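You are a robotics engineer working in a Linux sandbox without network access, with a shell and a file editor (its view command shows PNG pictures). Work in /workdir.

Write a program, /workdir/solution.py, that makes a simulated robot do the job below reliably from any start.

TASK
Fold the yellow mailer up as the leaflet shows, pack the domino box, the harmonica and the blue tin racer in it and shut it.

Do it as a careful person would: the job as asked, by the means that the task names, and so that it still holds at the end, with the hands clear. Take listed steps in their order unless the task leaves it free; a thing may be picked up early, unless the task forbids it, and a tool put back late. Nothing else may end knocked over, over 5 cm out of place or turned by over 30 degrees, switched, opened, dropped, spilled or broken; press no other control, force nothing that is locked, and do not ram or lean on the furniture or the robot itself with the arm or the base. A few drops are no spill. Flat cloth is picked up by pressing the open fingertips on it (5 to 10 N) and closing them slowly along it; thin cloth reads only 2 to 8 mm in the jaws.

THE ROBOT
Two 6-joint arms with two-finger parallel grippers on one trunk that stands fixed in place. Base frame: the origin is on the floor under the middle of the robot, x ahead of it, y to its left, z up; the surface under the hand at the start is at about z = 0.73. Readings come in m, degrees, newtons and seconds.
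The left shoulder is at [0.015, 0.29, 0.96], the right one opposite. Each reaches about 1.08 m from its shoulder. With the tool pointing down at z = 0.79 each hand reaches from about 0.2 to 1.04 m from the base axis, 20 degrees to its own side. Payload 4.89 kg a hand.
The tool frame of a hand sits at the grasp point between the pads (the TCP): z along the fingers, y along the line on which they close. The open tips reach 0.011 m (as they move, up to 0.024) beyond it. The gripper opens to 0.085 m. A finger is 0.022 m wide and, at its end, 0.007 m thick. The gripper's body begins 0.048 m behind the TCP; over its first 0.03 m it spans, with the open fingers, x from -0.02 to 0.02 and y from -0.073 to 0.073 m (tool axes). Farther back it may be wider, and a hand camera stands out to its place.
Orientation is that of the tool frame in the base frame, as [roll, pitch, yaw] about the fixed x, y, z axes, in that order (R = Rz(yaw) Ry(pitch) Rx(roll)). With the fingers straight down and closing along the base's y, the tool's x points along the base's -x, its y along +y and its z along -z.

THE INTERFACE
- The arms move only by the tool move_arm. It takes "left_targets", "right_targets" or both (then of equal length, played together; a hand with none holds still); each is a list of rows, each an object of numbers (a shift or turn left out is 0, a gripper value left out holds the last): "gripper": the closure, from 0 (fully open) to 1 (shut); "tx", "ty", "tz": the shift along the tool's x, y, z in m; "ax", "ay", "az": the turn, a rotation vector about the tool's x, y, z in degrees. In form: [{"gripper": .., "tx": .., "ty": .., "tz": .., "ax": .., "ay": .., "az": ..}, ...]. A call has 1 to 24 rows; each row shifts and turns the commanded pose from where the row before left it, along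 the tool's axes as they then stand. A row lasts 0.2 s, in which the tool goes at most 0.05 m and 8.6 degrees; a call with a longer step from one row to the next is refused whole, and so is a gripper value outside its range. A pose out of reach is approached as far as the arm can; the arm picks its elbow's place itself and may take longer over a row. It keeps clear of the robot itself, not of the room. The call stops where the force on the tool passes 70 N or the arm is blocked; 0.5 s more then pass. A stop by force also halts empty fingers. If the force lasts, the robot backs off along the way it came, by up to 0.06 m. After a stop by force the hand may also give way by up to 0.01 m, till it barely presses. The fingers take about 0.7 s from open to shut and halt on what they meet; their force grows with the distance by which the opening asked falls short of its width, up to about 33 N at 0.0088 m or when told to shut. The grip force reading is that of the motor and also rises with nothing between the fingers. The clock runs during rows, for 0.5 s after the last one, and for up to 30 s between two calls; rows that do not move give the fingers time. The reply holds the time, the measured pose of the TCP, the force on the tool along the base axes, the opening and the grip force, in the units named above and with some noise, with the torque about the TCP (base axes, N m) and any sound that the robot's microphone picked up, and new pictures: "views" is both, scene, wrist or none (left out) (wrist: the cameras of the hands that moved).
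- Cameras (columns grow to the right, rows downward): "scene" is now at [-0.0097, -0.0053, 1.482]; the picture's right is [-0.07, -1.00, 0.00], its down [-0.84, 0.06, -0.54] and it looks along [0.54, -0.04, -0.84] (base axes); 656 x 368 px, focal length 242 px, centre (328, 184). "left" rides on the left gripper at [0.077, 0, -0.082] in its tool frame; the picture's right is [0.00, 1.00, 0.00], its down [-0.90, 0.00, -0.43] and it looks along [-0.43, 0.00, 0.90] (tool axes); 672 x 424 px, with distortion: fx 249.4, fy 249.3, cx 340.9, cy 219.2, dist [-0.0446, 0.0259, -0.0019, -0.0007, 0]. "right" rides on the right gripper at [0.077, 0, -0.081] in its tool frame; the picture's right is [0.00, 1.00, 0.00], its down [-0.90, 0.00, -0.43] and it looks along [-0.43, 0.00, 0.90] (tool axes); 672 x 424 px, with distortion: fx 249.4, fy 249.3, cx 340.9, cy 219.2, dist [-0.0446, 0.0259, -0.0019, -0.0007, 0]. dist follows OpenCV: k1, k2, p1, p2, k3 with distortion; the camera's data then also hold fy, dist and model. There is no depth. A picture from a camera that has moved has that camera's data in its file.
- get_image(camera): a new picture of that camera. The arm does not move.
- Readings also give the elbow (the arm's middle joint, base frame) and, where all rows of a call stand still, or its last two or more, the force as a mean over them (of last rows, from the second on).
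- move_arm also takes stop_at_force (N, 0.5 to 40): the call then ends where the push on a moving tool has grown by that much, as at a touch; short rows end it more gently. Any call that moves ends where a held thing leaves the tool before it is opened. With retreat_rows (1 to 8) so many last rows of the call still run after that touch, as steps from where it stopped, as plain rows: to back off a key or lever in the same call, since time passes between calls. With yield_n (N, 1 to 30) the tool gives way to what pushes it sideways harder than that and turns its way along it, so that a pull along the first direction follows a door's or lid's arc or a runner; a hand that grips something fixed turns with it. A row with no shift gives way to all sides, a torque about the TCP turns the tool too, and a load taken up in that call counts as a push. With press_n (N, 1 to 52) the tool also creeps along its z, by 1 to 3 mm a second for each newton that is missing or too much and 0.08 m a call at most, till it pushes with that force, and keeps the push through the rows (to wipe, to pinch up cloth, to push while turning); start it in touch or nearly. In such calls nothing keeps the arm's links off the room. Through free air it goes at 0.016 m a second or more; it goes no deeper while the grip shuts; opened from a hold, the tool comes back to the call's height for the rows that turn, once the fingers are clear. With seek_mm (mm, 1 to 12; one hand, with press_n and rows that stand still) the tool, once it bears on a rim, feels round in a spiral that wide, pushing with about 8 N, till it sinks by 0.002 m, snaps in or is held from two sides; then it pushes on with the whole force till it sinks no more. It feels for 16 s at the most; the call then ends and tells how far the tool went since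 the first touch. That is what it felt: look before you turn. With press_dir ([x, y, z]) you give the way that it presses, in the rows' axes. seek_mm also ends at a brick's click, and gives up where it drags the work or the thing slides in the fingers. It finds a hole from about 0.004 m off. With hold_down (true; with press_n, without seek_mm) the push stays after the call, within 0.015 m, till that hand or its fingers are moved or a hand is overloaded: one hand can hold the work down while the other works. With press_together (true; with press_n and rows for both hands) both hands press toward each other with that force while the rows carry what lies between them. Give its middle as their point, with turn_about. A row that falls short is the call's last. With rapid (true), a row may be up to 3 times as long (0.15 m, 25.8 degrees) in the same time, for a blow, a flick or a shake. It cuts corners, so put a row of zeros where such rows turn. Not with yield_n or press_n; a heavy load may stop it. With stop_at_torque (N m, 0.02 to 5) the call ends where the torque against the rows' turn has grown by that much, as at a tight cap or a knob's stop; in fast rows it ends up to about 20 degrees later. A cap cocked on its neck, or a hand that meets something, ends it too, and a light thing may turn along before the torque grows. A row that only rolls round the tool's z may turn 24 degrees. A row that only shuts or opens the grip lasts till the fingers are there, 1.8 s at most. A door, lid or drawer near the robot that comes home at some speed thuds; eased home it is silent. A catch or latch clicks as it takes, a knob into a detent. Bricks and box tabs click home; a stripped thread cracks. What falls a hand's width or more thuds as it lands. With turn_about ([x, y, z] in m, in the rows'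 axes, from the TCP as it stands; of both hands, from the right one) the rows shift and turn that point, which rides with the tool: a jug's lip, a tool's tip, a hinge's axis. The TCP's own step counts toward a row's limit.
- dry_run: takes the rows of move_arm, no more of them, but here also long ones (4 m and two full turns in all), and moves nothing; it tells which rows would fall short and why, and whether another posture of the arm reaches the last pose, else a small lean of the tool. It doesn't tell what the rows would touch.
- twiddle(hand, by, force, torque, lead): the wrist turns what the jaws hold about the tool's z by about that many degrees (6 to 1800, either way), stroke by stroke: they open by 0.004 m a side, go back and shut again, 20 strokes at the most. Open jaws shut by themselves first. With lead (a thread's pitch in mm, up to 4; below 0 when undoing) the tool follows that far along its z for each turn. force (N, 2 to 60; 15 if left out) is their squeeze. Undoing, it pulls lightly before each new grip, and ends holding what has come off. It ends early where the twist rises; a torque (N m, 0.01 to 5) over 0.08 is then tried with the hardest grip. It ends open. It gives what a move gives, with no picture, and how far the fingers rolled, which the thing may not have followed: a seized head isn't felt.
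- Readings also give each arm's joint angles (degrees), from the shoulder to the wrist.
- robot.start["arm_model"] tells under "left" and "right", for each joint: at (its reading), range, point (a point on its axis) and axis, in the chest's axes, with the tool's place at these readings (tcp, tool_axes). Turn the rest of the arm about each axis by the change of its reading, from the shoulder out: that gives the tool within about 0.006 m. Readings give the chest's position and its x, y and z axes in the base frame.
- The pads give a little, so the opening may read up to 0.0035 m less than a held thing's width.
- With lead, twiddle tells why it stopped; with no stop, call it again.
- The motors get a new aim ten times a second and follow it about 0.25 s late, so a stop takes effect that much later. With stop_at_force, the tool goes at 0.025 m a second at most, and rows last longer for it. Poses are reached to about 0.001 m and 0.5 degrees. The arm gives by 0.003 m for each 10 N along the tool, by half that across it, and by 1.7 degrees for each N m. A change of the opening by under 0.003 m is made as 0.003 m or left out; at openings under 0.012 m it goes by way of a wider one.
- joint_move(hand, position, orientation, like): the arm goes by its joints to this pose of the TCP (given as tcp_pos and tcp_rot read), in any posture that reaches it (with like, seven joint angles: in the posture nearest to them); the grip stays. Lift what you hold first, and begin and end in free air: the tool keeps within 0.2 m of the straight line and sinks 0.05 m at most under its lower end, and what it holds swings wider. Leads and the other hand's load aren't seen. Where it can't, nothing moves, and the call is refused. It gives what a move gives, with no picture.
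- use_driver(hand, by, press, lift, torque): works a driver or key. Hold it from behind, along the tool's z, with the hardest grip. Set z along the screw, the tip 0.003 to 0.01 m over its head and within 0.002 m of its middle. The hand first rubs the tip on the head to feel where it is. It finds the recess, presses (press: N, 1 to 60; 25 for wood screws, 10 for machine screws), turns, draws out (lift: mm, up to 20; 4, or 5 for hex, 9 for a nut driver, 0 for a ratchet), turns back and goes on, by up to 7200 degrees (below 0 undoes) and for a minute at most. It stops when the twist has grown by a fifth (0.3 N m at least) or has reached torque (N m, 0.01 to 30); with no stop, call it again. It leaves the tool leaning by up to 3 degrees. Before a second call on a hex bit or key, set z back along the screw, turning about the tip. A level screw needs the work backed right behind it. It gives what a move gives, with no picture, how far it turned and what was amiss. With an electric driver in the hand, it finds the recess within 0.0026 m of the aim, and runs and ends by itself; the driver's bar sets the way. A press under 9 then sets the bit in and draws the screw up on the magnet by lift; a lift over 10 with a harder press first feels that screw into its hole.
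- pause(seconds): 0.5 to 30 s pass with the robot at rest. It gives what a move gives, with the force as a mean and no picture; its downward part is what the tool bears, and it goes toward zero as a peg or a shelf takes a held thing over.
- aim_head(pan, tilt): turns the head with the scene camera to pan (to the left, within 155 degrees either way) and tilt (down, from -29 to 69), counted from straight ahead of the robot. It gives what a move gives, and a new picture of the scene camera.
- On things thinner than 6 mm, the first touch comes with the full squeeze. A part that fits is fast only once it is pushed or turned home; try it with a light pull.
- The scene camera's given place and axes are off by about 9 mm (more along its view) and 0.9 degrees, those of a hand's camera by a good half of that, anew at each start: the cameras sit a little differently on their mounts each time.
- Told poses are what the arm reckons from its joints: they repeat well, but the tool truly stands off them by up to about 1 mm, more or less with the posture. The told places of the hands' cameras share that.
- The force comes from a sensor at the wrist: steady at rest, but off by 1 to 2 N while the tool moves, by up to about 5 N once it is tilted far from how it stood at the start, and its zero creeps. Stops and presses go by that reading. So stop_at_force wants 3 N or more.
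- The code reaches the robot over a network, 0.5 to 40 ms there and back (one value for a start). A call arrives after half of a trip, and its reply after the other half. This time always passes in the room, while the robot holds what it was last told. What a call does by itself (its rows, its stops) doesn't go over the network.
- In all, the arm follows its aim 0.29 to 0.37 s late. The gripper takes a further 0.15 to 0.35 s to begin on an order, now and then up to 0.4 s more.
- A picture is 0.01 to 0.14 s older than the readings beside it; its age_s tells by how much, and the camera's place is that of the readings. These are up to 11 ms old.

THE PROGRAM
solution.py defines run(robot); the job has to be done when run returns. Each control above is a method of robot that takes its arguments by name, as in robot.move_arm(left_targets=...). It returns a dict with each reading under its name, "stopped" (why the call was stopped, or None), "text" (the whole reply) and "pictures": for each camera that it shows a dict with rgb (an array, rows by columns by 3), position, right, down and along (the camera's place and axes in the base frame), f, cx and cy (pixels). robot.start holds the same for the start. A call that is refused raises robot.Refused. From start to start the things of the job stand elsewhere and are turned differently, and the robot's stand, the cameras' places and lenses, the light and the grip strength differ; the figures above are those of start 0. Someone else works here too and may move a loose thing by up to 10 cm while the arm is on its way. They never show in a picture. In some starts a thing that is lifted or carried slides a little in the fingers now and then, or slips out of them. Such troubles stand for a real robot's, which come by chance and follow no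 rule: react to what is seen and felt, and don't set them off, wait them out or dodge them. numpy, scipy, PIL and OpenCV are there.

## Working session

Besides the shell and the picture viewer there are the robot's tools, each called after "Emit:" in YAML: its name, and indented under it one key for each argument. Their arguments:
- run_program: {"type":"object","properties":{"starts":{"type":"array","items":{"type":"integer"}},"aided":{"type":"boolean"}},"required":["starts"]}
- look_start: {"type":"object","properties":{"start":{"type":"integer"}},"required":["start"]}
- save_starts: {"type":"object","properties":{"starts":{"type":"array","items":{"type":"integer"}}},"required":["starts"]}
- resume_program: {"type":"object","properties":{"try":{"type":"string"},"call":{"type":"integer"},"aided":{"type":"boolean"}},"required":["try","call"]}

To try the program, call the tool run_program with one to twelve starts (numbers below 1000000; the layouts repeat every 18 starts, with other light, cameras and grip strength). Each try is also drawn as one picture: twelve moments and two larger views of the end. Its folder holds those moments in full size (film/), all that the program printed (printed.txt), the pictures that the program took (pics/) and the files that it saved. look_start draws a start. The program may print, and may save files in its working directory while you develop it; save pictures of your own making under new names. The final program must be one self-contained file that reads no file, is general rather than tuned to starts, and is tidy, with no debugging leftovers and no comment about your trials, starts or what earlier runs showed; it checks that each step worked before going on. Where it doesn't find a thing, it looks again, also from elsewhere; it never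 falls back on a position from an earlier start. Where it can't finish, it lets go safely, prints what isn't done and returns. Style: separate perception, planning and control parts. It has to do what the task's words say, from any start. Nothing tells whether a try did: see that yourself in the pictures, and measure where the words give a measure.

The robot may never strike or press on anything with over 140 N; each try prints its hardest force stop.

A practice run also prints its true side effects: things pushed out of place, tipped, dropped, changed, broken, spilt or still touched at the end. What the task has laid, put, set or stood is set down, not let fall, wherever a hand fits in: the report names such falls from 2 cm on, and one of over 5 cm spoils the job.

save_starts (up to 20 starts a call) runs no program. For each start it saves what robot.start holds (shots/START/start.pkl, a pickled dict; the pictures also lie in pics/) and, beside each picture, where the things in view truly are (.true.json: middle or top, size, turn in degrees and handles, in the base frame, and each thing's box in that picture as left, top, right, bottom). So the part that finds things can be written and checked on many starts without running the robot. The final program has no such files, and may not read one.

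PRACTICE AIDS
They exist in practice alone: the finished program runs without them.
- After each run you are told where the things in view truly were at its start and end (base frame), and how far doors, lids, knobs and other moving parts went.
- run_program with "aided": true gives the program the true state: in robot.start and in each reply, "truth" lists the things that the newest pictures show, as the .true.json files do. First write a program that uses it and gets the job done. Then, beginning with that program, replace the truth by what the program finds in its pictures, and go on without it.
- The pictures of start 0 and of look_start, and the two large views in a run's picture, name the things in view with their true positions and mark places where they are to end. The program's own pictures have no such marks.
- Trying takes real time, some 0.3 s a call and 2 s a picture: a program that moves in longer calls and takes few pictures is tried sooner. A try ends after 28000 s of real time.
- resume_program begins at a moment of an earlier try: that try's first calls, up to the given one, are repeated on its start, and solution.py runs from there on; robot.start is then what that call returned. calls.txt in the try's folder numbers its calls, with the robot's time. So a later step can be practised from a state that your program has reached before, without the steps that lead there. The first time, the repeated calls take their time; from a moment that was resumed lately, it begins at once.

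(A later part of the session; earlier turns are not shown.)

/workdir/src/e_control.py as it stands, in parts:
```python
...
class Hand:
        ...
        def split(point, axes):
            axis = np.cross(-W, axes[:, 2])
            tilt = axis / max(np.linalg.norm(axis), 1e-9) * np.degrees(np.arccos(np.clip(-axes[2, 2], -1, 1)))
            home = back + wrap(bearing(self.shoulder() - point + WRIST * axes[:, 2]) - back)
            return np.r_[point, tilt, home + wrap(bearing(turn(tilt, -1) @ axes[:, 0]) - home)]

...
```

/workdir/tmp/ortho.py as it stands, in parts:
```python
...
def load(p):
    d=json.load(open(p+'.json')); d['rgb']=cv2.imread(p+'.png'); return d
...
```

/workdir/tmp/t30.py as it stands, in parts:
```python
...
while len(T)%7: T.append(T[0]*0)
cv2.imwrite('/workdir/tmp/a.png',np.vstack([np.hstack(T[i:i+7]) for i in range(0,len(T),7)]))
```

```bash
cd /workdir; cat > tmp/lk.py <<'E'
# montage of dev looks: lk.py out cols RUN:CALL[:k] ...
import sys,pickle,cv2,numpy as np,glob
out,cols,*fs=sys.argv[1:]; cols=int(cols); ims=[]
for f in fs:
    r,c,*k=f.split(':'); d=pickle.load(open(glob.glob(f'/workdir/runs/{r.replace("_","_start")}/look{int(c):03d}.pkl')[0],'rb')); im=d['pics'][int(k[0]) if k else 0]['rgb'][:,:,::-1]
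    c=np.zeros((300,520,3),np.uint8); x=im[:300,76:596] if im.shape[0]>400 else im[30:330,68:588]; c[:]=x
    cv2.putText(c,f,(4,16),0,.5,(0,0,0),3); cv2.putText(c,f,(4,16),0,.5,(255,255,255),1); ims.append(c)
while len(ims)%cols: ims.append(ims[0]*0)
cv2.imwrite('/workdir/tmp/'+out,np.vstack([np.hstack(ims[i:i+cols]) for i in range(0,len(ims),cols)]))
E
ls runs/064_start112/look39*.pkl runs/064_start112/look4[01]*.pkl | xargs -n1 basename | tr '\n' ' '; python tmp/lk.py a.png 3 064_102:292 064_112:324 064_112:336 064_112:394 064_112:399 064_101:283 064_101:417 064_101:463 064_111:292 064_111:310 064_111:313 064_110:582; grep -E "^#(39[0-9]) " runs/064_start112/log.txt | cut -c1-150;  grep -E "^(#(29[2-9]|30[0-9]) |   >>)" runs/064_start111/log.txt | grep -A14 "^#293" | cut -c1-120
```

```text
look390.pkl look394.pkl look399.pkl look410.pkl look418.pkl #391 retire     709 l [329.8 -42.2 249.7] e [-0.4  0.1 -0.3] 0.2 F [ 0. -0. -1.] w0.0/34   
#392 retire     712 r [629.1   4.4 248.8] e [ 0.3  0.9 -1.2] 0.2 F [-1.  1.  1.] w0.0/34   
#395 wait_at    716 l [-259.9    9.5  185.3] e [ 0.1 -0.5  0.3] 0.4 F [-0. -0. -0.] w0.0/35   
#396 travel     719 r [225.6 -10.6 176. ] e [ 0.6 -0.6  0.3] 0.2 F [0. 0. 0.] w54.5/0   
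#397 travel     722 r [122.7 352.  175.9] e [0.5 0.2 0.2] 0.1 F [ 1. -1.  0.] w54.5/0   
#293 wait_at    591 r [184.9  39.8 184.9] e [-0.1 -0.2 -0.1] 0.2 F [ 0. -1. -0.] w0.0/31   
#294 wait_at    593 l [185.1  39.9 185. ] e [ 0.1 -0.1  0. ] 0.3 F [ 0.  0. -0.] w0.0/33   
#295 retire     595 l [-281.   -50.7  250.1] e [ 1.1 -0.1  0.1] 0.4 F [ 0. -0.  0.] w0.0/33   
#296 tow        599 r [ 44.4 -61.5  50.5] e [-0.6 -0.   0.5] 0.1 F [-0. -0.  1.] w40.0/0   
#297 tow        600 r [ 45.5 -61.4  42.5] e [0.5 0.1 0.5] 0.1 F [-0.  0.  1.] w40.0/0   
#298 pinch      602 r [ 45.5 -61.5  42.5] e [0.5 0.  0.5] 0.1 F [-0.  0.  1.] w2.8/36   
#299 tow        606 r [55.9 47.5 42. ] e [1.1 0.2 0. ] 0.3 F [-0.  0. -1.] w2.8/37   
#300 tow        608 r [55.8 47.6 42.1] e [1.1 0.3 0.1] 0.3 F [ 0. -0. -1.] w40.0/0   
#301 tow        609 r [ 55.7  47.6 141.7] e [ 1.   0.3 -0.3] 0.3 F [-0. -0. -1.] w40.0/0   
#302 wait_at    613 r [185.9  39.9 184.3] e [ 0.9 -0.1 -0.7] 0.1 F [-0. -0. -1.] w0.0/33   
#303 wait_at    615 l [185.2  39.8 184.7] e [ 0.2 -0.2 -0.3] 0.2 F [ 0. -0.  0.] w0.0/33   
#307 wait_at    617 l [-260.1   10.2  185.2] e [-0.1  0.2  0.2] 0.1 F [ 1. -0. -0.] w0.0/33   
#308 travel     619 r [ 108.  -148.2   78.8] e [-0.  -0.3  0.9] 0.1 F [0. 1. 0.] w76.9/0   
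   >> move_arm heard: thud
   >> move_arm stopped in row 20 (right hand): the force on the tool changed by as much as was asked; the commanded pose
```

View /workdir/tmp/a.png

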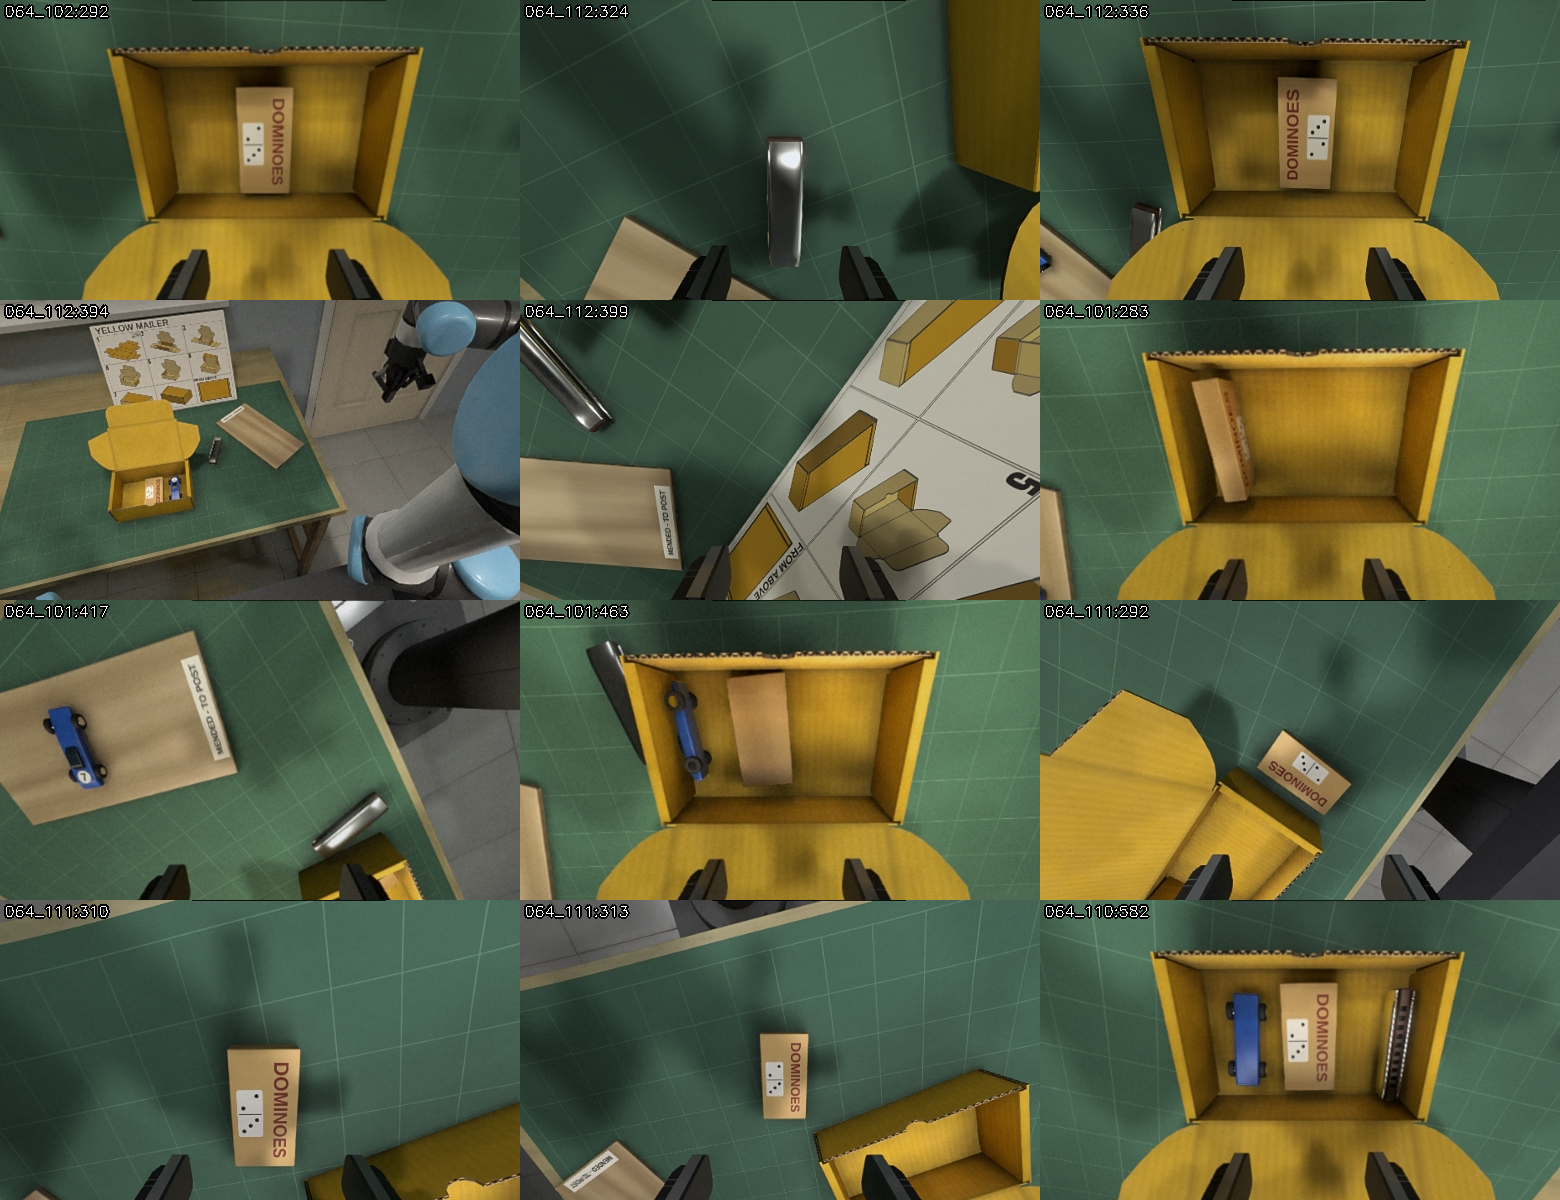

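```bash
cd /workdir; echo 111; sed -n '/step 6/,/FAILED/p' runs/064_start111/log.txt | tail -14 | cut -c1-175; echo 110; sed -n '/step 6/,/step 7/p' runs/064_start110/log.txt | tail -17 | cut -c1-175; echo 102; sed -n '/step 9/,/FAILED/p' runs/064_start102/log.txt | tail -8 | cut -c1-150; echo 111b; grep -B12 -m1 "not look as" runs/064_start111/log.txt | cut -c1-140; echo; sed -n '/step 1 /,/step 2/p' runs/064_start110/log.txt | grep -E "^(==|FAIL)" | cut -c1-120
```

```text
111
#198 roll_side  425 l [94.8  0.4 70.1] e [-0.2  0.4  0.8] 0.3 F [-0.  1.  1.] w58.0/0 tab 49.7,73.6  inn-=89 top-=11 out-=79
#199 turn_side_ 428 l [85.2  0.6 60. ] e [-0.3  0.6  0.4] 0.4 F [ 0. -1.  1.] w38.4/0 tab 40.7,51.1  inn-=100 out-=89
   >> move_arm stopped in row 11 (left hand): the held thing left the tool
#202 turn_side_ 434 l [93.7  0.5 32.8] e [-0.8  0.5  0.7] 0.2 F [-4.  3.  0.] w21.1/2 tab 76.0,9.7  inn-=127 top-=32
#203 lock_side  435 l [ 98.  -23.4  18.3] e [-0.   1.6  1.3] 0.4 F [-5.  2. -0.] w17.6/2 tab 90.3,4.6  inn-=124 top-=50
#204 lock_side  436 l [ 99.9 -24.2  17.7] e [-0.1  0.8  0.7] 0.3 F [-6.  3. -2.] w17.6/2 tab 92.3,4.1  top-=52
#205 lock_side  438 l [ 99.  -24.2  16.7] e [-1.   0.8 -0.3] 0.3 F [-9.  3. -2.] w9.2/27 tab 96.6,3.4  top-=58
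#206 bear       442 l [ 99.2 -23.3  10.3] e [ 0.2  5.2 13.3] 0.8 F [-4. -2. 36.] w9.2/15 tab 96.6,2.4  inn-=113 top-=67
#207 bear       443 l [ 99.  -22.    8.1] e [-0.   6.5 17.1] 2.1 F [-7.  2. 52.] w9.2/16 tab 96.6,1.1  inn-=102 top-=78
   >> move_arm heard: click, click
#208 bear       444 l [ 99.1 -21.7   7.5] e [ 0.1  6.8 18.2] 2.3 F [-5. -3. 40.] w9.2/16 tab 96.6,0.5  inn-=97 top-=83 front=88
   >> move_arm stopped in row 3 (left hand): the force on the tool passed its limit at 73 N (the readings are from after the stop)
#209 bear       445 l [ 99.9 -21.    7.5] e [0. 0. 0.] 0.0 F [-3.  1. -2.] w9.7/16 tab 96.6,-0.1 stopped in row 3 (left hand): the force on the tool passed its limit a inn-=92
FAILED #209 the left side wall stopped in row 3 (left hand): the force on the tool passed its limit at 73 N (the readings are from after the stop); the commanded pose is now t
110
#293 lock_side  584 l [ 99.4 -24.8  16.9] e [-0.6  0.2 -0.1] 0.1 F [-1.  1. -0.] w17.2/1 tab 87.3,5.0  
#294 lock_side  586 l [102.7 -25.   16.8] e [ 2.7 -0.  -0.2] 0.4 F [ 8. -0. -2.] w10.0/11 tab 95.8,3.5  top-=57
#295 bear       588 l [103.2 -23.9  10.1] e [ 0.5  4.6 13.1] 1.2 F [-1. -1. 40.] w9.2/10 tab 96.6,2.7  inn-=116 top-=64
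#296 bear       589 l [103.2 -22.7   8.2] e [ 0.5  5.8 17.2] 2.4 F [ 1. -4. 53.] w9.6/11 tab 96.6,1.4  inn-=104 top-=76
   >> move_arm heard: click, click
#297 lock_side  591 l [103.3 -22.9   8.6] e [ 0.1 -0.2  0.5] 2.0 F [-3. -6. -1.] w9.6/10 tab 96.6,0.9  inn-=100 top-=80 back=86 front=86
#298 lock_side  593 l [103.4 -23.    8.9] e [ 0.2 -0.3  0.7] 2.3 F [ 1. -1.  0.] w14.8/0 tab 95.4,1.0  back=88 front=88
#299 bear       595 l [102.2 -23.6   7.6] e [-0.4  4.9 10.6] 1.5 F [-0.  2. 31.] w14.8/0 tab 96.6,-0.2  inn-=92 top-=88
#300 bear       596 l [101.9 -23.6   7.2] e [-0.8  4.9 16.2] 1.6 F [-0. -3. 48.] w14.8/0 tab 96.6,-0.6  inn-=88 top-=92
#301 lock_side  598 l [101.8 -23.9  11.7] e [-0.1 -0.3  0.5] 0.1 F [ 0. -0. -2.] w14.8/0 tab 95.4,-0.4  
#302 lock_side  600 l [101.8 -23.4  12. ] e [-0.1  0.2  0.8] 0.1 F [ 0. -0. -3.] w50.0/0 tab 95.4,-0.4  
#303 lock_side  601 l [102.1 -24.3 112. ] e [ 0.2 -0.7  0.7] 0.3 F [ 1. -1. -3.] w50.0/0 tab 95.4,-0.4  
#304 unhold     602 r [-64.5  -8.1 112.6] e [-0.1 -0.3 -1.6] 0.2 F [ 0. -0. -1.] w0.0/16   
#305 wait_at    606 r [185.4  39.9 183.6] e [ 0.4 -0.1 -1.4] 0.3 F [ 0. -1. -0.] w0.0/16   
#306 wait_at    608 l [186.1  40.3 185. ] e [1.1 0.3 0. ] 0.3 F [-0. -1. -2.] w0.0/12   
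== #309 wall_is_locked at 435,239,-82 moved 3.8 err [ 0.2 -0.1] 0.4 bare 0 cpu 0.3 front=90/88 back=88/88 out-=90/90 top-=91/91 inn-=90/88
== step 7 the right side wall #309
102
#356 hold       652 l [-107.7  -24.8   62.2] e [-2.5  0.2  6.9] 0.9 F [-6. -4. 24.] w0.0/20   
#357 hold       652 l [-108.5  -24.6   61.7] e [-2.9  1.7  7.6] 1.1 F [-6.  1. 25.] w0.0/19   
=- #359 hold_down at 492,199,-87 moved 1.6 err [-0.3 -0. ] -0.5 bare 0 cpu 0.1 
#360 fold_wing  655 r [167.2 104.3 161.4] e [-0.2 -0.2  0.1] 0.2 F [1. 1. 2.] w85.1/0   
#361 fold_wing  657 r [116.8 100.3 120.8] e [ 0.1 -0.4  0.1] 0.5 F [-0.  1. -1.] w85.1/0   
   >> move_arm stopped in row 1 (left hand): the force on the tool passed its limit at 70 N (the readings are from after the stop)
#362 pinch      658 r [117.1 100.8 120.8] e [0. 0. 0.] 0.0 F [ 2.  1. -0.] w3.2/24  stopped in row 1 (left hand): the force on the tool passed its lim
FAILED #362 the right wing stopped in row 1 (left hand): the force on the tool passed its limit at 70 N (the readings are from after the stop); the co
111b
#524 retire     940 l [302.6 -11.2 249.9] e [-0.1 -0.2 -0.1] 0.2 F [-1.  1. -1.] w0.0/34   
#525 retire     944 r [ 634.7 -214.2  250.9] e [-0.9 -0.1  0.9] 0.2 F [-1.  0. -1.] w0.0/30   
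=- #527 see s560 h0 q0.9 (163,250,-62) e248,-221
#528 wait_at    948 l [-260.4   10.7  184.6] e [-0.4  0.7 -0.4] 0.2 F [0. 0. 1.] w0.0/33   
#529 travel     951 r [224.8 -10.1 179.8] e [-0.2 -0.1 -0.3] 0.4 F [ 0. -0.  0.] w76.4/0   
#530 travel     953 r [176.7 238.8 179.8] e [-0.  -1.2 -0.3] 0.5 F [-0. -0.  1.] w76.4/0   
=- #532 see r161 
FAILED #532 packing the domino box is not to be seen
#533 withdraw   956 r [176.7 239.6 179.5] e [-0.1 -0.1  0. ] 0.0 F [-0.  0.  1.] w76.4/0   
#534 withdraw   958 r [176.7 239.6 179.1] e [-0.1 -0.1 -0.4] 0.0 F [-0. -0.  1.] w85.3/0   
#535 withdraw   959 l [-260.3   10.5  184.7] e [0. 0. 0.] 0.0 F [-1.  0. -0.] w0.0/33   
#536 travel     961 r [  0.4  45.4 150.1] e [0.4 0.4 0.1] 0.1 F [1. 1. 2.] w60.3/0   back=91
FAILED #539 packing the mailer does not look as it should

== step 1 the front wall #15
== #25 settle at 430,211,-97 moved 46.8 err [-0.  -0.7] -0.4 bare 0 cpu 1.8 
== #38 settle at 434,216,-95 moved 39.5 err [-0.9  0.2] 0.4 bare 0 cpu 1.8 
== #51 settle at 444,221,-93 moved 27.9 err [-0.1 -0. ] -0.3 bare 0 cpu 0.1 
== #64 settle at 444,221,-93 moved 26.7 err [-0.4  0.1] -0.1 bare 0 cpu 1.6 
FAILED #64 the front wall there is no place within reach to work on the mailer
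== #71 front_is_up at 444,221,-93 moved 0.2 err [-0.3  0. ] -0.0 bare 0 cpu 0.2 front=1/0
== #82 settle at 444,220,-93 moved 26.0 err [-0.5 -0.1] -0.1 bare 0 cpu 1.8 
== #95 settle at 444,221,-93 moved 26.0 err [-0.4 -0.2] -0.1 bare 0 cpu 1.8 
== #108 settle at 444,220,-93 moved 26.0 err [-0.6 -0.2] -0.1 bare 0 cpu 1.9 
== #120 settle at 444,221,-93 moved 26.0 err [-0.4 -0.2] -0.2 bare 0 cpu 1.8 
== #149 front_is_up at 444,221,-93 moved 0.4 err [-0.3 -0. ] -0.1 bare 0 cpu 0.2 front=93/91
== step 2 lifting the lid #149
```

```bash
cd /workdir; ls; ls src; wc -l src/*; cat mk.sh res.sh lg.sh
```

```text
__pycache__
last.sh
lg.sh
lib0.py
lib1.py
log.txt
mk.sh
pics
res.sh
runs
shots
solution.py
src
src_v1
src_v2
start0
tmp
a_base.py
b_model.py
c_see.py
c_things.py
d_plan.py
e_control.py
f_moves.py
g_job.py
y_dev.old
y_dev.py
z_run.py
  101 src/a_base.py
   77 src/b_model.py
  214 src/c_see.py
  133 src/c_things.py
  352 src/d_plan.py
  165 src/e_control.py
  321 src/f_moves.py
  407 src/g_job.py
   48 src/y_dev.old
   85 src/y_dev.py
    4 src/z_run.py
 1907 total
#!/bin/bash
# usage: mk.sh < run-function
cd /workdir; cat src/[a-y]_*.py - > solution.py; python3 -m py_compile solution.py
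#!/bin/bash
# usage: res.sh RUN CALL FIRST LAST   (stdin: optional def f(j))
cd /workdir; H=$(python3 - <<P
import pickle,zlib
print(zlib.compress(open('runs/$1/state%03d.pkl'%int('$2'),'rb').read(),9).hex())
P
)
{ echo f=None; cat; echo; echo "run=dev($3,$4,($2,'$H'),f)"; } | ./mk.sh
#!/bin/bash
# usage: lg.sh RUN [regex of extra lines]
grep -E "^(==|FAILED|=- .*(see|err \[ *-?([3-9]|[0-9]{2})))|>> .*(limit|blocked|thud|crack)${2:+|$2}" /workdir/runs/$1/log.txt | cut -c1-${W:-170}
```

```bash
cd /workdir; cat src/c_things.py
```

```text
# ---------------------------------------------------------------- perception: the things to pack

BLUE, PALE, RED, BROWN, DARK = range(5)
MAT_COLOUR = vec(67, 96, 78)
MAT_MIDDLE = vec(560, 0, TABLE)
BOARD = 8.0

# A face that a thing may turn upward has a height at which its marks are seen, marks, the score of a sure match, and
# whether it is metal. A mark is a patch (its offset across, length, width) that has more of a feature than what lies
# on each side of it, by about the contrast given.
Face = namedtuple('Face', 'top marks sure metal', defaults=[False])

# A thing has a length, a width, a width where it is gripped, a place along U in the box, a lane there, and faces.
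Thing = namedtuple('Thing', 'name length width grip slot lane faces')
THINGS = (Thing('domino box', 96, 50, 50, 1, (-32, 34), (Face(20, ((PALE, -10.5, 38, 19, 0.16), (RED, 12, 78, 11, 0.025)), 0.6),)),
          Thing('harmonica', 102, 28, 28, -60, (-88, -30), (Face(17, ((PALE, 0, 100, 26, 0.13),), 0.62, True),
                                                            Face(28, ((BROWN, 0, 100, 8, 0.045),), 0.5, True))),
          Thing('racer', 85, 36, 24, 59, (32, 88), (Face(14, ((BLUE, 0, 81, 23, 0.6),), 0.38),)))

# A match is sure from a quality of 1 on.
Match = namedtuple('Match', 'quality place face')


def quality(match):
    return match.quality


def features(view, pixels):
    """Each feature at some pixels, with the colours balanced so that the mat has its usual one."""
    gains = MAT_COLOUR / np.median(view.rgb[view.green], 0) if view.green.mean() > 0.01 else 1
    smooth = cv2.GaussianBlur(np.float32(view.rgb * gains), (0, 0), 0.7)
    rgb = cv2.remap(smooth, pixels, None, cv2.INTER_LINEAR, borderMode=cv2.BORDER_REPLICATE)
    total = rgb.sum(2) + 12
    red, green, blue = rgb.transpose(2, 0, 1) / total
    return (np.clip((blue - red - 0.07) / 0.1, 0, 1), -np.sqrt(np.ptp(rgb, axis=2) / total + 0.01),
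            np.clip(red - green, 0, 1), np.clip(red - green - 0.6 * abs(green - blue), 0, 1), -np.log(total))


def square(count, step):
    span = np.arange(-count, count + 1) * step
    return np.stack(np.meshgrid(span, span, 0, indexing='ij'), -1)[:, :, 0]


def likeness(images, face, yaw, step, paper):
    """For each place, how well all sides of a face's marks stand out if it lies there at a yaw: up to about 1.

    Where there is white paper about, metal is told from it by a dark end.
    """
    def patch(u, v, length, width):
        inside = np.clip(0.5 - np.maximum(abs(along - u) - length / 2, abs(across - v) - width / 2) / step, 0, 1)
        return np.float32(inside / inside.sum())

    def contrast(feature, usual, inner, outer):
        return np.tanh(cv2.matchTemplate(images[feature], patch(*inner) - patch(*outer), cv2.TM_CCORR) / usual)

    along, across, _ = np.moveaxis(square(int(62 / step), step) @ turn(W, yaw), -1, 0)
    sides, shades = [], [1]
    for feature, v, length, width, usual in face.marks:
        for end in (-1, 1):
            half, tip = end * length / 4, end * length / 2
            sides += [contrast(feature, usual, (half, v, length / 2, width), (half, v + flank, length / 2, 6))
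                      for flank in (-width / 2 - 4, width / 2 + 4)]
            sides.append(contrast(feature, usual, (tip - 8 * end, v, 16, width), (tip + 4 * end, v, 6, width)))
    if face.metal and paper:
        shades = [contrast(DARK, 0.4, (tip, 0, 13, 10), (tip, flank, 9, 6)) for tip in (-44, 44) for flank in (-21, 21)]
    return (np.min(sides, 0) + np.mean(sides, 0)) / 2 - 0.8 * np.clip(0.3 - np.max(shades, 0), 0, 0.6)


def spot(view, face, centre, radius, step, yaws, paper, allowed=lambda places: True):
    """The best match of a face of a thing that lies at the centre's height, within a radius of it and clear of the fingers."""
    rim = int(62 / step)
    places = centre + square(int(radius / step) + rim, step)
    pixels = view.project(places + W * face.top).astype(np.float32)
    images = features(view, pixels)
    places, pixels = places[rim:-rim, rim:-rim], pixels[rim:-rim, rim:-rim]
    shown = view.shows(pixels, 10) & ((pixels[..., 1] < view.centre[1] + 50) | (view.camera == 'scene'))
    scores = np.array([likeness(images, face, yaw, step, paper) for yaw in yaws])
    scores = np.where(shown & (np.linalg.norm(places - centre, axis=-1) <= radius) & allowed(places), scores, -1)
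    best, *at = np.unravel_index(scores.argmax(), scores.shape)
    x, y, z = places[tuple(at)]
    return Match(scores.max() / face.sure, Frame(x, y, yaws[best], z), face)


def find_things(view, centre, radius, allowed, paper):
    """The best match of each thing within a radius of a centre. None is looked for where another one surely lies."""
    def vacant(places):
        return allowed(places) & np.all([np.linalg.norm(places - match.place.origin, axis=-1) > 20
                                         for match in matches.values() if match.quality > 1], 0)

    def best(face):
        coarse = spot(view, face, centre, radius, 4 if radius > 200 else 3, np.arange(0, 360, 10), paper, vacant).place
        return spot(view, face, coarse.origin, 7, 1, coarse.yaw + np.arange(-8, 8.1, 2), paper)

    matches = {}
    for thing in sorted(THINGS, key=lambda thing: thing.faces[0].metal):
        matches[thing] = max(map(best, thing.faces), key=quality)
    return matches


def corners(thing, place, margin=0.0):
    return place.to_base([((thing.length / 2 + margin) * u, (thing.width / 2 + margin) * v, 0) for u in (-1, 1) for v in (-1, 1)])


def find_on_table(view, centre, radius, allowed):
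    """Matches at the height of what each thing lies on, which is the mat if it is green all round and else the board."""
    def grounded(thing, match):
        green = sample(np.float32(view.green), view.project(corners(thing, match.place, 5))).mean()
        top, height = match.place.origin + W * match.face.top, TABLE + (0 if green > 0.4 else BOARD)
        x, y, _ = top + (view.position - top) * (height + match.face.top - top[2]) / (view.position - top)[2]
        return match._replace(place=Frame(x, y, match.place.yaw, height))

    matches = find_things(view, vec(*centre[:2], TABLE + BOARD), radius, allowed, paper=True)
    return {thing: grounded(thing, match) for thing, match in matches.items()}


def find_in_box(view, frame):
    """Matches on the box's floor. Metal mirrors the lid at its far end, so it is placed by its near one."""
    def by_near_end(thing, match):
        place, steps = match.place, np.arange(-20, 21)
        slant = -place.axes[:, 0] @ frame.axes[:, 1]
        along = place.axes[:, 0] * np.sign(slant)
        line = place.origin + W * match.face.top + along * (thing.length / 2 + steps[:, None])
        beyond = sample(view.yellow, view.project(line)) > 0.5
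        if not match.face.metal or abs(slant) < 0.7 or beyond[0] or not beyond.any():
            return match
        x, y, z = place.origin + along * (steps[beyond.argmax()] - 1.5)
        return match._replace(place=Frame(x, y, place.yaw, z))

    matches = find_things(view, frame.to_base(W * (MAT + CARD)), 90,
                          lambda places: (abs(frame.from_base(places)[..., :2]) < (84, 50)).all(-1), paper=False)
    return {thing: by_near_end(thing, match) for thing, match in matches.items()}
```

```bash
cd /workdir; cat src/g_job.py
```

```text
# ---------------------------------------------------------------- the job

def sweep(crease, likeliest, low, high):
    return [{crease: angle} for angle in (likeliest, *range(low, high + 1, 12))]


def wall_states(side, *triples):
    return [dict(zip((('outer', side), ('top', side), ('inner', side)), triple)) for triple in triples]


LOOSE_WALLS = (40, 1, 30), (0, 0, 0), (0, 0, 34), (20, 0, 32), (45, 5, 48), (48, 12, 72), (52, 37, 78), (52, 52, 74), (70, 60, 80)


Step = namedtuple('Step', 'text act check attempts', defaults=[6])


class Job:
    """Each step acts, and is followed by a check that tells from new pictures whether it is done."""

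    def __init__(self, robot):
        self.rig, self.eyes, self.room = Rig(robot), Eyes(robot), None
        self.angles, self.sightings, self.first_places = {}, {}, []
        self.amiss, self.dropped, self.tries = THINGS, set(), Counter()
        self.margin = self.attempt = 0

    def steps(self):
        def sided(text, act, check, sides):
            return [Step(text.format(HANDS[side]), partial(act, side), partial(check, side)) for side in sides]

        return [Step('finding the blank', self.survey, lambda: self.room is not None),
                Step('the front wall', self.front, self.front_is_up),
                Step('lifting the lid', self.swing, self.lid_is_lifted),
                Step('the back wall', self.back, self.back_is_up),
                *sided('the {} ears', self.ears, self.ears_are_in, (1, -1)),
                *sided('the {} side wall', self.wall, self.wall_is_locked, (-1, 1)),
                Step('packing', self.pack, self.is_packed, 16),
                *sided('the {} wing', self.wing, self.wing_is_in, (1, -1)),
                Step('the tuck flap', self.tuck, self.tuck_is_in),
                Step('shutting the lid', self.shut, self.is_shut)]

    def run(self):
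        steps = self.steps()
        for number, step in enumerate(steps):
            if not self.carry_out(step):
                print('Not done:', ', '.join(step.text for step in steps[number:]))
                print('Not packed:', ', '.join(thing.name for thing in self.amiss) or 'nothing')
                return
        print('The mailer is folded, packed and shut.')

    def carry_out(self, step):
        self.margin = 0
        for self.attempt in range(step.attempts):
            self.guarded(step.text, step.act)
            if self.guarded(step.text, step.check):
                return True
        return False

    def guarded(self, text, action):
        """Runs an action. If it fails, both hands let go and back off."""
        try:
            return action()
        except Failed as failure:
            print(f'{text}: {failure}')
            self.margin += failure.margin
            for hand in sorted(self.rig.pair(1), key=Hand.opening, reverse=True):
                with suppress(Failed):
                    withdraw(hand)

    # ------------------------------------------------------------ looking and getting ready

    def hands(self):
        """Both hands, each in the frame of its own side; the one that reaches farther across comes first."""
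        return sorted((self.rig.pair(arm)[0] for arm in HANDS), key=lambda hand: hand.aim()[0][0])

    def park(self):
        for hand in self.hands():
            hand.wait_at(*PARK)

    def overview(self):
        """A picture of the table with both arms out of the way, and with the head turned anew for each attempt."""
        for hand in self.hands():
            retire(hand)
        pan, tilt = ((0, 55), (15, 52), (-15, 52))[self.attempt % 3]
        self.rig.robot.aim_head(pan=pan, tilt=tilt)
        return self.eyes.look('scene')[0]

    def survey(self):
        """Finds the blank and what stands round it, and how the cameras sit."""
        for mount in self.eyes.mounts.values():
            mount[:] = 0
        views = [self.overview()]
        frame = find_blank(views[0])
        if frame is None:
            raise Failed('it is not to be seen')
        self.rig.frame = frame
        self.park()
        views += self.eyes.look('left', 'right')
        self.rig.frame = fit(views, search(views[1:], frame, Shape({}), 44, 6), {}, cameras=MOUNT_ERRORS)[0]
        for arm in HANDS:
            self.rig.pair(arm)[0].fly(vec(150, 110, 190), lean(0, 0, 35))
        views += self.eyes.look('left', 'right')
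        self.rig.frame = fit(views, self.rig.frame, {}, cameras=MOUNT_ERRORS)[0]
        self.park()
        first, last = (recognise(scene, self.rig.frame, {}, [{}], ())[0] for scene in (views[:1], self.eyes.look('scene')))
        if first.gap(last) > 6 or misfit(views, self.rig.frame, {})[0] > ASTRAY:
            raise Failed('the pictures of it do not agree')
        self.room = Room(views[0], self.rig.frame)
        matches = find_on_table(views[0], MAT_MIDDLE, 560, lambda places: self.room.at(self.room.support, places) > 0)
        self.sightings = {thing: match.place for thing, match in matches.items() if match.quality > 1.2}
        self.first_places = list(self.sightings.values())

    def inspect(self, states=({},), creases=()):
        """Looks at the mailer with both hands off it."""
        self.park()
        self.rig.frame, self.angles = recognise(self.eyes.look(), self.rig.frame, self.angles, states, creases)

    def glance(self, camera):
        """Looks at the mailer from the head and from an idle hand. Tells how far it has moved."""
        old = self.rig.frame
        self.rig.frame, _ = recognise(self.eyes.look('scene', camera), old, self.angles, [{}], ())
        return old.gap(self.rig.frame)

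    def settle(self, name):
        """Slides the mailer, if need be, to where a stage can be worked. Returns the working and the holding hand."""
        stages = list(STAGES.values())[list(STAGES).index(name):]
        for _ in range(4):
            places = Places(self.rig.frame, self.room)
            side = places.side_for(stages[0], self.margin)
            flat = self.angle('front') < 60
            move, arm = (None, None) if side else places.best(stages, TOW_FLAT if flat else TOW_WALL, self.margin)
            if move is None:
                break
            worker, other = self.rig.pair(arm)
            self.park()
            retire(other)
            tow(worker, flat, *move * (arm, 1, arm))
            self.rig.frame = self.rig.frame.moved(*move)
            self.inspect()
        places = Places(self.rig.frame, self.room)
        side = side or places.side_for(stages[0], 0) or places.side_for(stages[0], LEAST_SPARE)
        if not side:
            raise Failed('there is no place within reach to work on the mailer')
        return self.rig.pair(side)

    def hold_down(self, holder, pose, push=(0, 0), force=40):
        """Holds the mailer, and makes sure that it still lies where it was seen."""
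        hold(holder, pose, push, force)
        if self.glance(HANDS[-holder.arm]) > 10:
            raise Failed('the mailer has been moved')

    def angle(self, crease):
        return self.angles.get(crease, 0)

    def lid_angle(self):
        return self.angle('back') + self.angle('lid')

    # ------------------------------------------------------------ folding the box

    def front(self):
        worker, holder = self.settle('front')
        self.hold_down(holder, HOLD_BEHIND, (0, -12), 45)
        if self.angle('front') < 28:
            pry(worker, FRONT_FLAP)
        push_front(worker, 154.5 + 3 * (self.angle('front') > 70))
        self.angles.update({('ear', side, -1): -35 for side in HANDS})
        unhold(holder)

    def front_is_up(self):
        self.inspect(sweep('front', 90, 0, 120), ['front'])
        return self.angle('front') > 80

    def swing(self):
        worker, holder = self.settle('swing')
        self.hold_down(holder, HOLD_LID, (0, 12), 45)
        if self.angle('flap') < 28:
            pry(worker, TUCK_FLAP)
        scoop(worker, TUCK_FLAP.crease, V, 58, swinging_lid(0)[1])
        unhold(holder)
        hold(holder, HOLD_SIDE, force=45)
        swing_lid(worker)
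        unhold(holder)

    def lid_is_lifted(self):
        states = [{'back': back, 'lid': 0, 'flap': flap} for back in (71, 0, 12, 24, 36, 48, 60) for flap in (5, 42)]
        self.inspect(states, ['back', 'lid', 'flap'])
        return self.angle('back') > 55

    def back(self):
        worker, holder = self.settle('back')
        self.hold_down(holder, HOLD_UNDER_LID, (0, 6), 45)
        push_back(worker, 159 + 2 * (self.angle('lid') < -25))
        self.angles.update({('ear', side, 1): -40 for side in HANDS})
        unhold(holder)

    def back_is_up(self):
        self.inspect([{'back': back, 'lid': lid} for back in (88, 71) for lid in (-42, -20, 0)], ['back', 'lid', 'flap'])
        return self.angle('back') > 79

    def ears(self, side):
        worker, holder = self.settle(('ears', side))
        self.hold_down(holder, HOLD_FLOOR)
        for end in (-1, 1):
            if self.angle(('ear', side, end)) < 80:
                push_ear(worker, end)
        unhold(holder)

    def ears_are_in(self, side):
        self.inspect([{('ear', side, -1): front, ('ear', side, 1): back} for front in (90, 25, -35) for back in (90, 25, -40)],
                     ['front', 'back'])
        return min(self.angle(('ear', side, end)) for end in (-1, 1)) > 80

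    def wall(self, side):
        worker, holder = self.settle(('wall', side))
        self.hold_down(holder, HOLD_FLOOR, (7, 0))
        outer, top, inner = (self.angle((part, side)) for part in ('outer', 'top', 'inner'))
        if outer < 30:
            if inner < 25:
                pry(worker, SIDE_FLAP)
            scoop(worker, vec(175.3, 0, 0), U, 64, UPRIGHT)
            raise_side(worker)
        if outer + top + inner < 120:
            roll_side(worker)
        else:
            gather_side(worker, outer)
        turn_side_down(worker)
        lock_side(worker)
        unhold(holder)

    def wall_is_locked(self, side):
        locked, *loose = wall_states(side, (90, 90, 90), *LOOSE_WALLS)
        self.inspect([locked, *loose], ['front', 'back', ('outer', side), ('top', side)])
        if self.angle(('outer', side)) < 82:
            return False
        self.angles.update(locked)
        return True

    # ------------------------------------------------------------ packing

    def hand_for(self, thing, place):
        """The hand on a thing's side of the mailer, and the most upright pose in which it reaches round the thing."""
        p, along = self.rig.frame.from_base(place.origin), place.yaw - self.rig.frame.yaw
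        hand = Hand(self.rig, 1 if p[0] > -150 else -1, 1)
        if in_box(p):
            return hand, gripping(p, off_wall(p, wrap(along + 90, 180) - 90, thing.grip), thing.grip)
        home = bearing(hand.shoulder() - p)
        for tilt in (0, -6, 6, -12, 12, -18, 18, -24, 24):
            pose = gripping(p, lean(tilt, home, home + wrap(along - home, 180)), thing.grip)
            if hand.spare(pose, shifted(pose, W * 170)) > -8:
                return hand, pose
        raise Failed('it lies out of reach')

    def may_lie_at(self, places):
        """Tells the places beside the box that were bare mat at first, or near where the things stood."""
        near = [np.linalg.norm(places - first.origin, axis=-1) < 190 for first in self.first_places]
        return (((self.room.at(self.room.space, places) > 0) | np.any(near or [True], 0))
                & (self.room.at(self.room.support, places) > 0) & ~in_box(self.rig.frame.from_base(places)))

    def note(self, matches):
        self.sightings.update({thing: match.place for thing, match in matches.items() if match.quality > 1})
        return matches

    def look_in_box(self):
        hand, other = self.rig.pair(1)
        other.wait_at(*ASIDE)
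        travel(hand, *OVER_BOX, 60)
        hand.wait(0.5)
        views = self.eyes.look(hand.name, 'scene')
        self.rig.frame, _ = recognise(views, self.rig.frame, self.angles, [{}], ())
        return self.note(find_in_box(views[0], self.rig.frame))

    def look_on_table(self, thing, guess, height):
        hand, pose = self.hand_for(thing, guess)
        self.rig.pair(hand.arm)[1].wait_at(*ASIDE)
        travel(hand, *backed(pose, height), min(thing.width + 26, 85))
        hand.wait(0.5)
        return self.note(find_on_table(self.eyes.look(hand.name)[0], guess.origin, 25 + 0.8 * height, self.may_lie_at))[thing]

    def search(self, thing):
        """Matches of a thing where it was last, in the box, where the things stood at first, and where the head sees it."""
        def near(*guesses):
            return (self.look_on_table(thing, guess, 170) for guess in guesses
                    if guess and not in_box(self.rig.frame.from_base(guess.origin)))

        yield from near(self.sightings.get(thing))
        yield self.look_in_box()[thing]
        yield from near(*self.first_places)
        yield from near(find_on_table(self.overview(), MAT_MIDDLE, 560, self.may_lie_at)[thing].place)

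    def find(self, thing):
        """The first sure match of a thing. Where there is none, and at each third try, it is the best of all."""
        matches = []
        for match in self.search(thing):
            matches.append(match)
            if match.quality > 1 and self.tries[thing] % 3:
                break
        best = max(matches, key=quality)
        if best.quality < 0.55:
            raise Failed(f'the {thing.name} is not to be seen')
        return best

    def pinpoint(self, thing):
        """A thing's frame, on the table once a close look bears it out. The box is slid away from a thing that lies by it."""
        match = self.find(thing)
        for _ in range(4):
            self.sightings[thing] = guess = match.place
            if in_box(self.rig.frame.from_base(guess.origin)):
                return guess
            if in_box(self.rig.frame.from_base(guess.origin), 60):
                self.room.avoid(guess.origin, 65)
                self.settle('pack')
            close = self.look_on_table(thing, guess, 75)
            match = close if close.quality > 0.8 * min(match.quality, 1) else self.find(thing)
            if np.linalg.norm(match.place.origin - guess.origin) < 9:
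                return match.place
        raise Failed(f'the pictures of the {thing.name} do not agree')

    def next_thing(self):
        """Things go in their order, after those that lie badly in the box. One that failed twice waits for the others."""
        def urgency(thing):
            inside = thing in self.sightings and in_box(self.rig.frame.from_base(self.sightings[thing].origin))
            return self.tries[thing] // 2, not inside, thing not in self.dropped

        return min(self.amiss, key=urgency)

    def pack(self):
        thing = self.next_thing()
        self.tries[thing] += 1
        self.settle('pack')
        place = self.pinpoint(thing)
        inside = in_box(self.rig.frame.from_base(place.origin))
        opening = thing.grip + 12 if inside or thing in self.dropped or self.tries[thing] > 1 else thing.width + 26
        hand, pose = self.hand_for(thing, place)
        travel(hand, *backed(pose, 90 if inside else 70))
        try:
            short = pick(hand, pose, opening, thing.width + 5, 95 if inside else 55)
            self.carry(hand, thing, pose, short)
            self.dropped.discard(thing)
        except Slipped:
            self.dropped.add(thing)
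            self.tries[thing] -= 1
            raise
        finally:
            x, y, _ = self.rig.measured(hand.name)[0]
            self.sightings[thing] = Frame(x, y, place.yaw, TABLE + BOARD)

    def carry(self, hand, thing, origin, short):
        """Takes a thing that a hand holds into the box, or else back to where it came from."""
        origin, target = hand.to_base(*backed(origin, short))[:2], backed(stowing(thing), short)
        try:
            travel(hand, *backed(target, 90), carrying=True)
            self.glance(HANDS[-hand.arm])
            stow(hand, target)
        except Failed:
            if hand.opening() > 12:
                travel(hand, *backed(hand.from_base(*origin), 90), carrying=True)
                lower(hand, hand.from_base(*origin))
                let_go(hand)
            raise

    def is_packed(self):
        """Things have to keep to their lanes till all are in. One that was dropped is set down anew, even if it fell well."""
        outlines = {thing: self.rig.frame.from_base(corners(thing, match.place))
                    for thing, match in self.look_in_box().items() if match.quality > 1}
        self.amiss = [thing for thing in THINGS if thing in self.dropped or thing not in outlines
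                      or not is_stowed(outlines[thing], thing.lane if len(outlines) < len(THINGS) else (-88, 88))]
        return not self.amiss

    # ------------------------------------------------------------ shutting

    def wing(self, side):
        self.inspect(creases=['lid'])
        worker, holder = self.settle(('wing', side))
        self.hold_down(holder, HOLD_RIM, (4, 0), 28)
        fold_wing(worker, self.lid_angle(), max(self.angle(('wing', side)), 28), 149 + 4 * (self.angle(('wing', side)) > 60))
        unhold(holder)

    def wing_is_in(self, side):
        self.inspect(sweep(('wing', side), 87, 0, 108), [('wing', side), 'lid'])
        return self.angle(('wing', side)) > 76

    def tuck(self):
        worker, holder = self.settle('lid')
        self.hold_down(holder, HOLD_RIM, (4, 0), 28)
        fold_tuck(worker, self.lid_angle(), max(self.angle('flap'), 28))
        self.angles['flap'] = 57
        unhold(holder)

    def tuck_is_in(self):
        self.inspect([{'lid': lid} for lid in (-44, -34)], ['flap', 'lid'])
        return self.angle('flap') > 44

    def shut(self):
        worker, holder = self.settle('lid')
        self.hold_down(holder, HOLD_RIM, (4, 0), 28)
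        if self.lid_angle() < 150:
            shut_lid(worker, self.lid_angle())
        else:
            worker.fly(*astride(on_lid(158, 48) + W * 50, 20, 85))
        press_lid(worker)
        unhold(holder)

    def is_shut(self):
        shut = {'lid': 90, 'flap': 90, ('wing', -1): 90, ('wing', 1): 90}
        self.inspect([shut, *[{**shut, 'lid': lid} for lid in (83, 76, 69)], *[{'lid': lid, 'flap': 60} for lid in range(-48, 85, 6)]])
        return self.angle('lid') == 90
```

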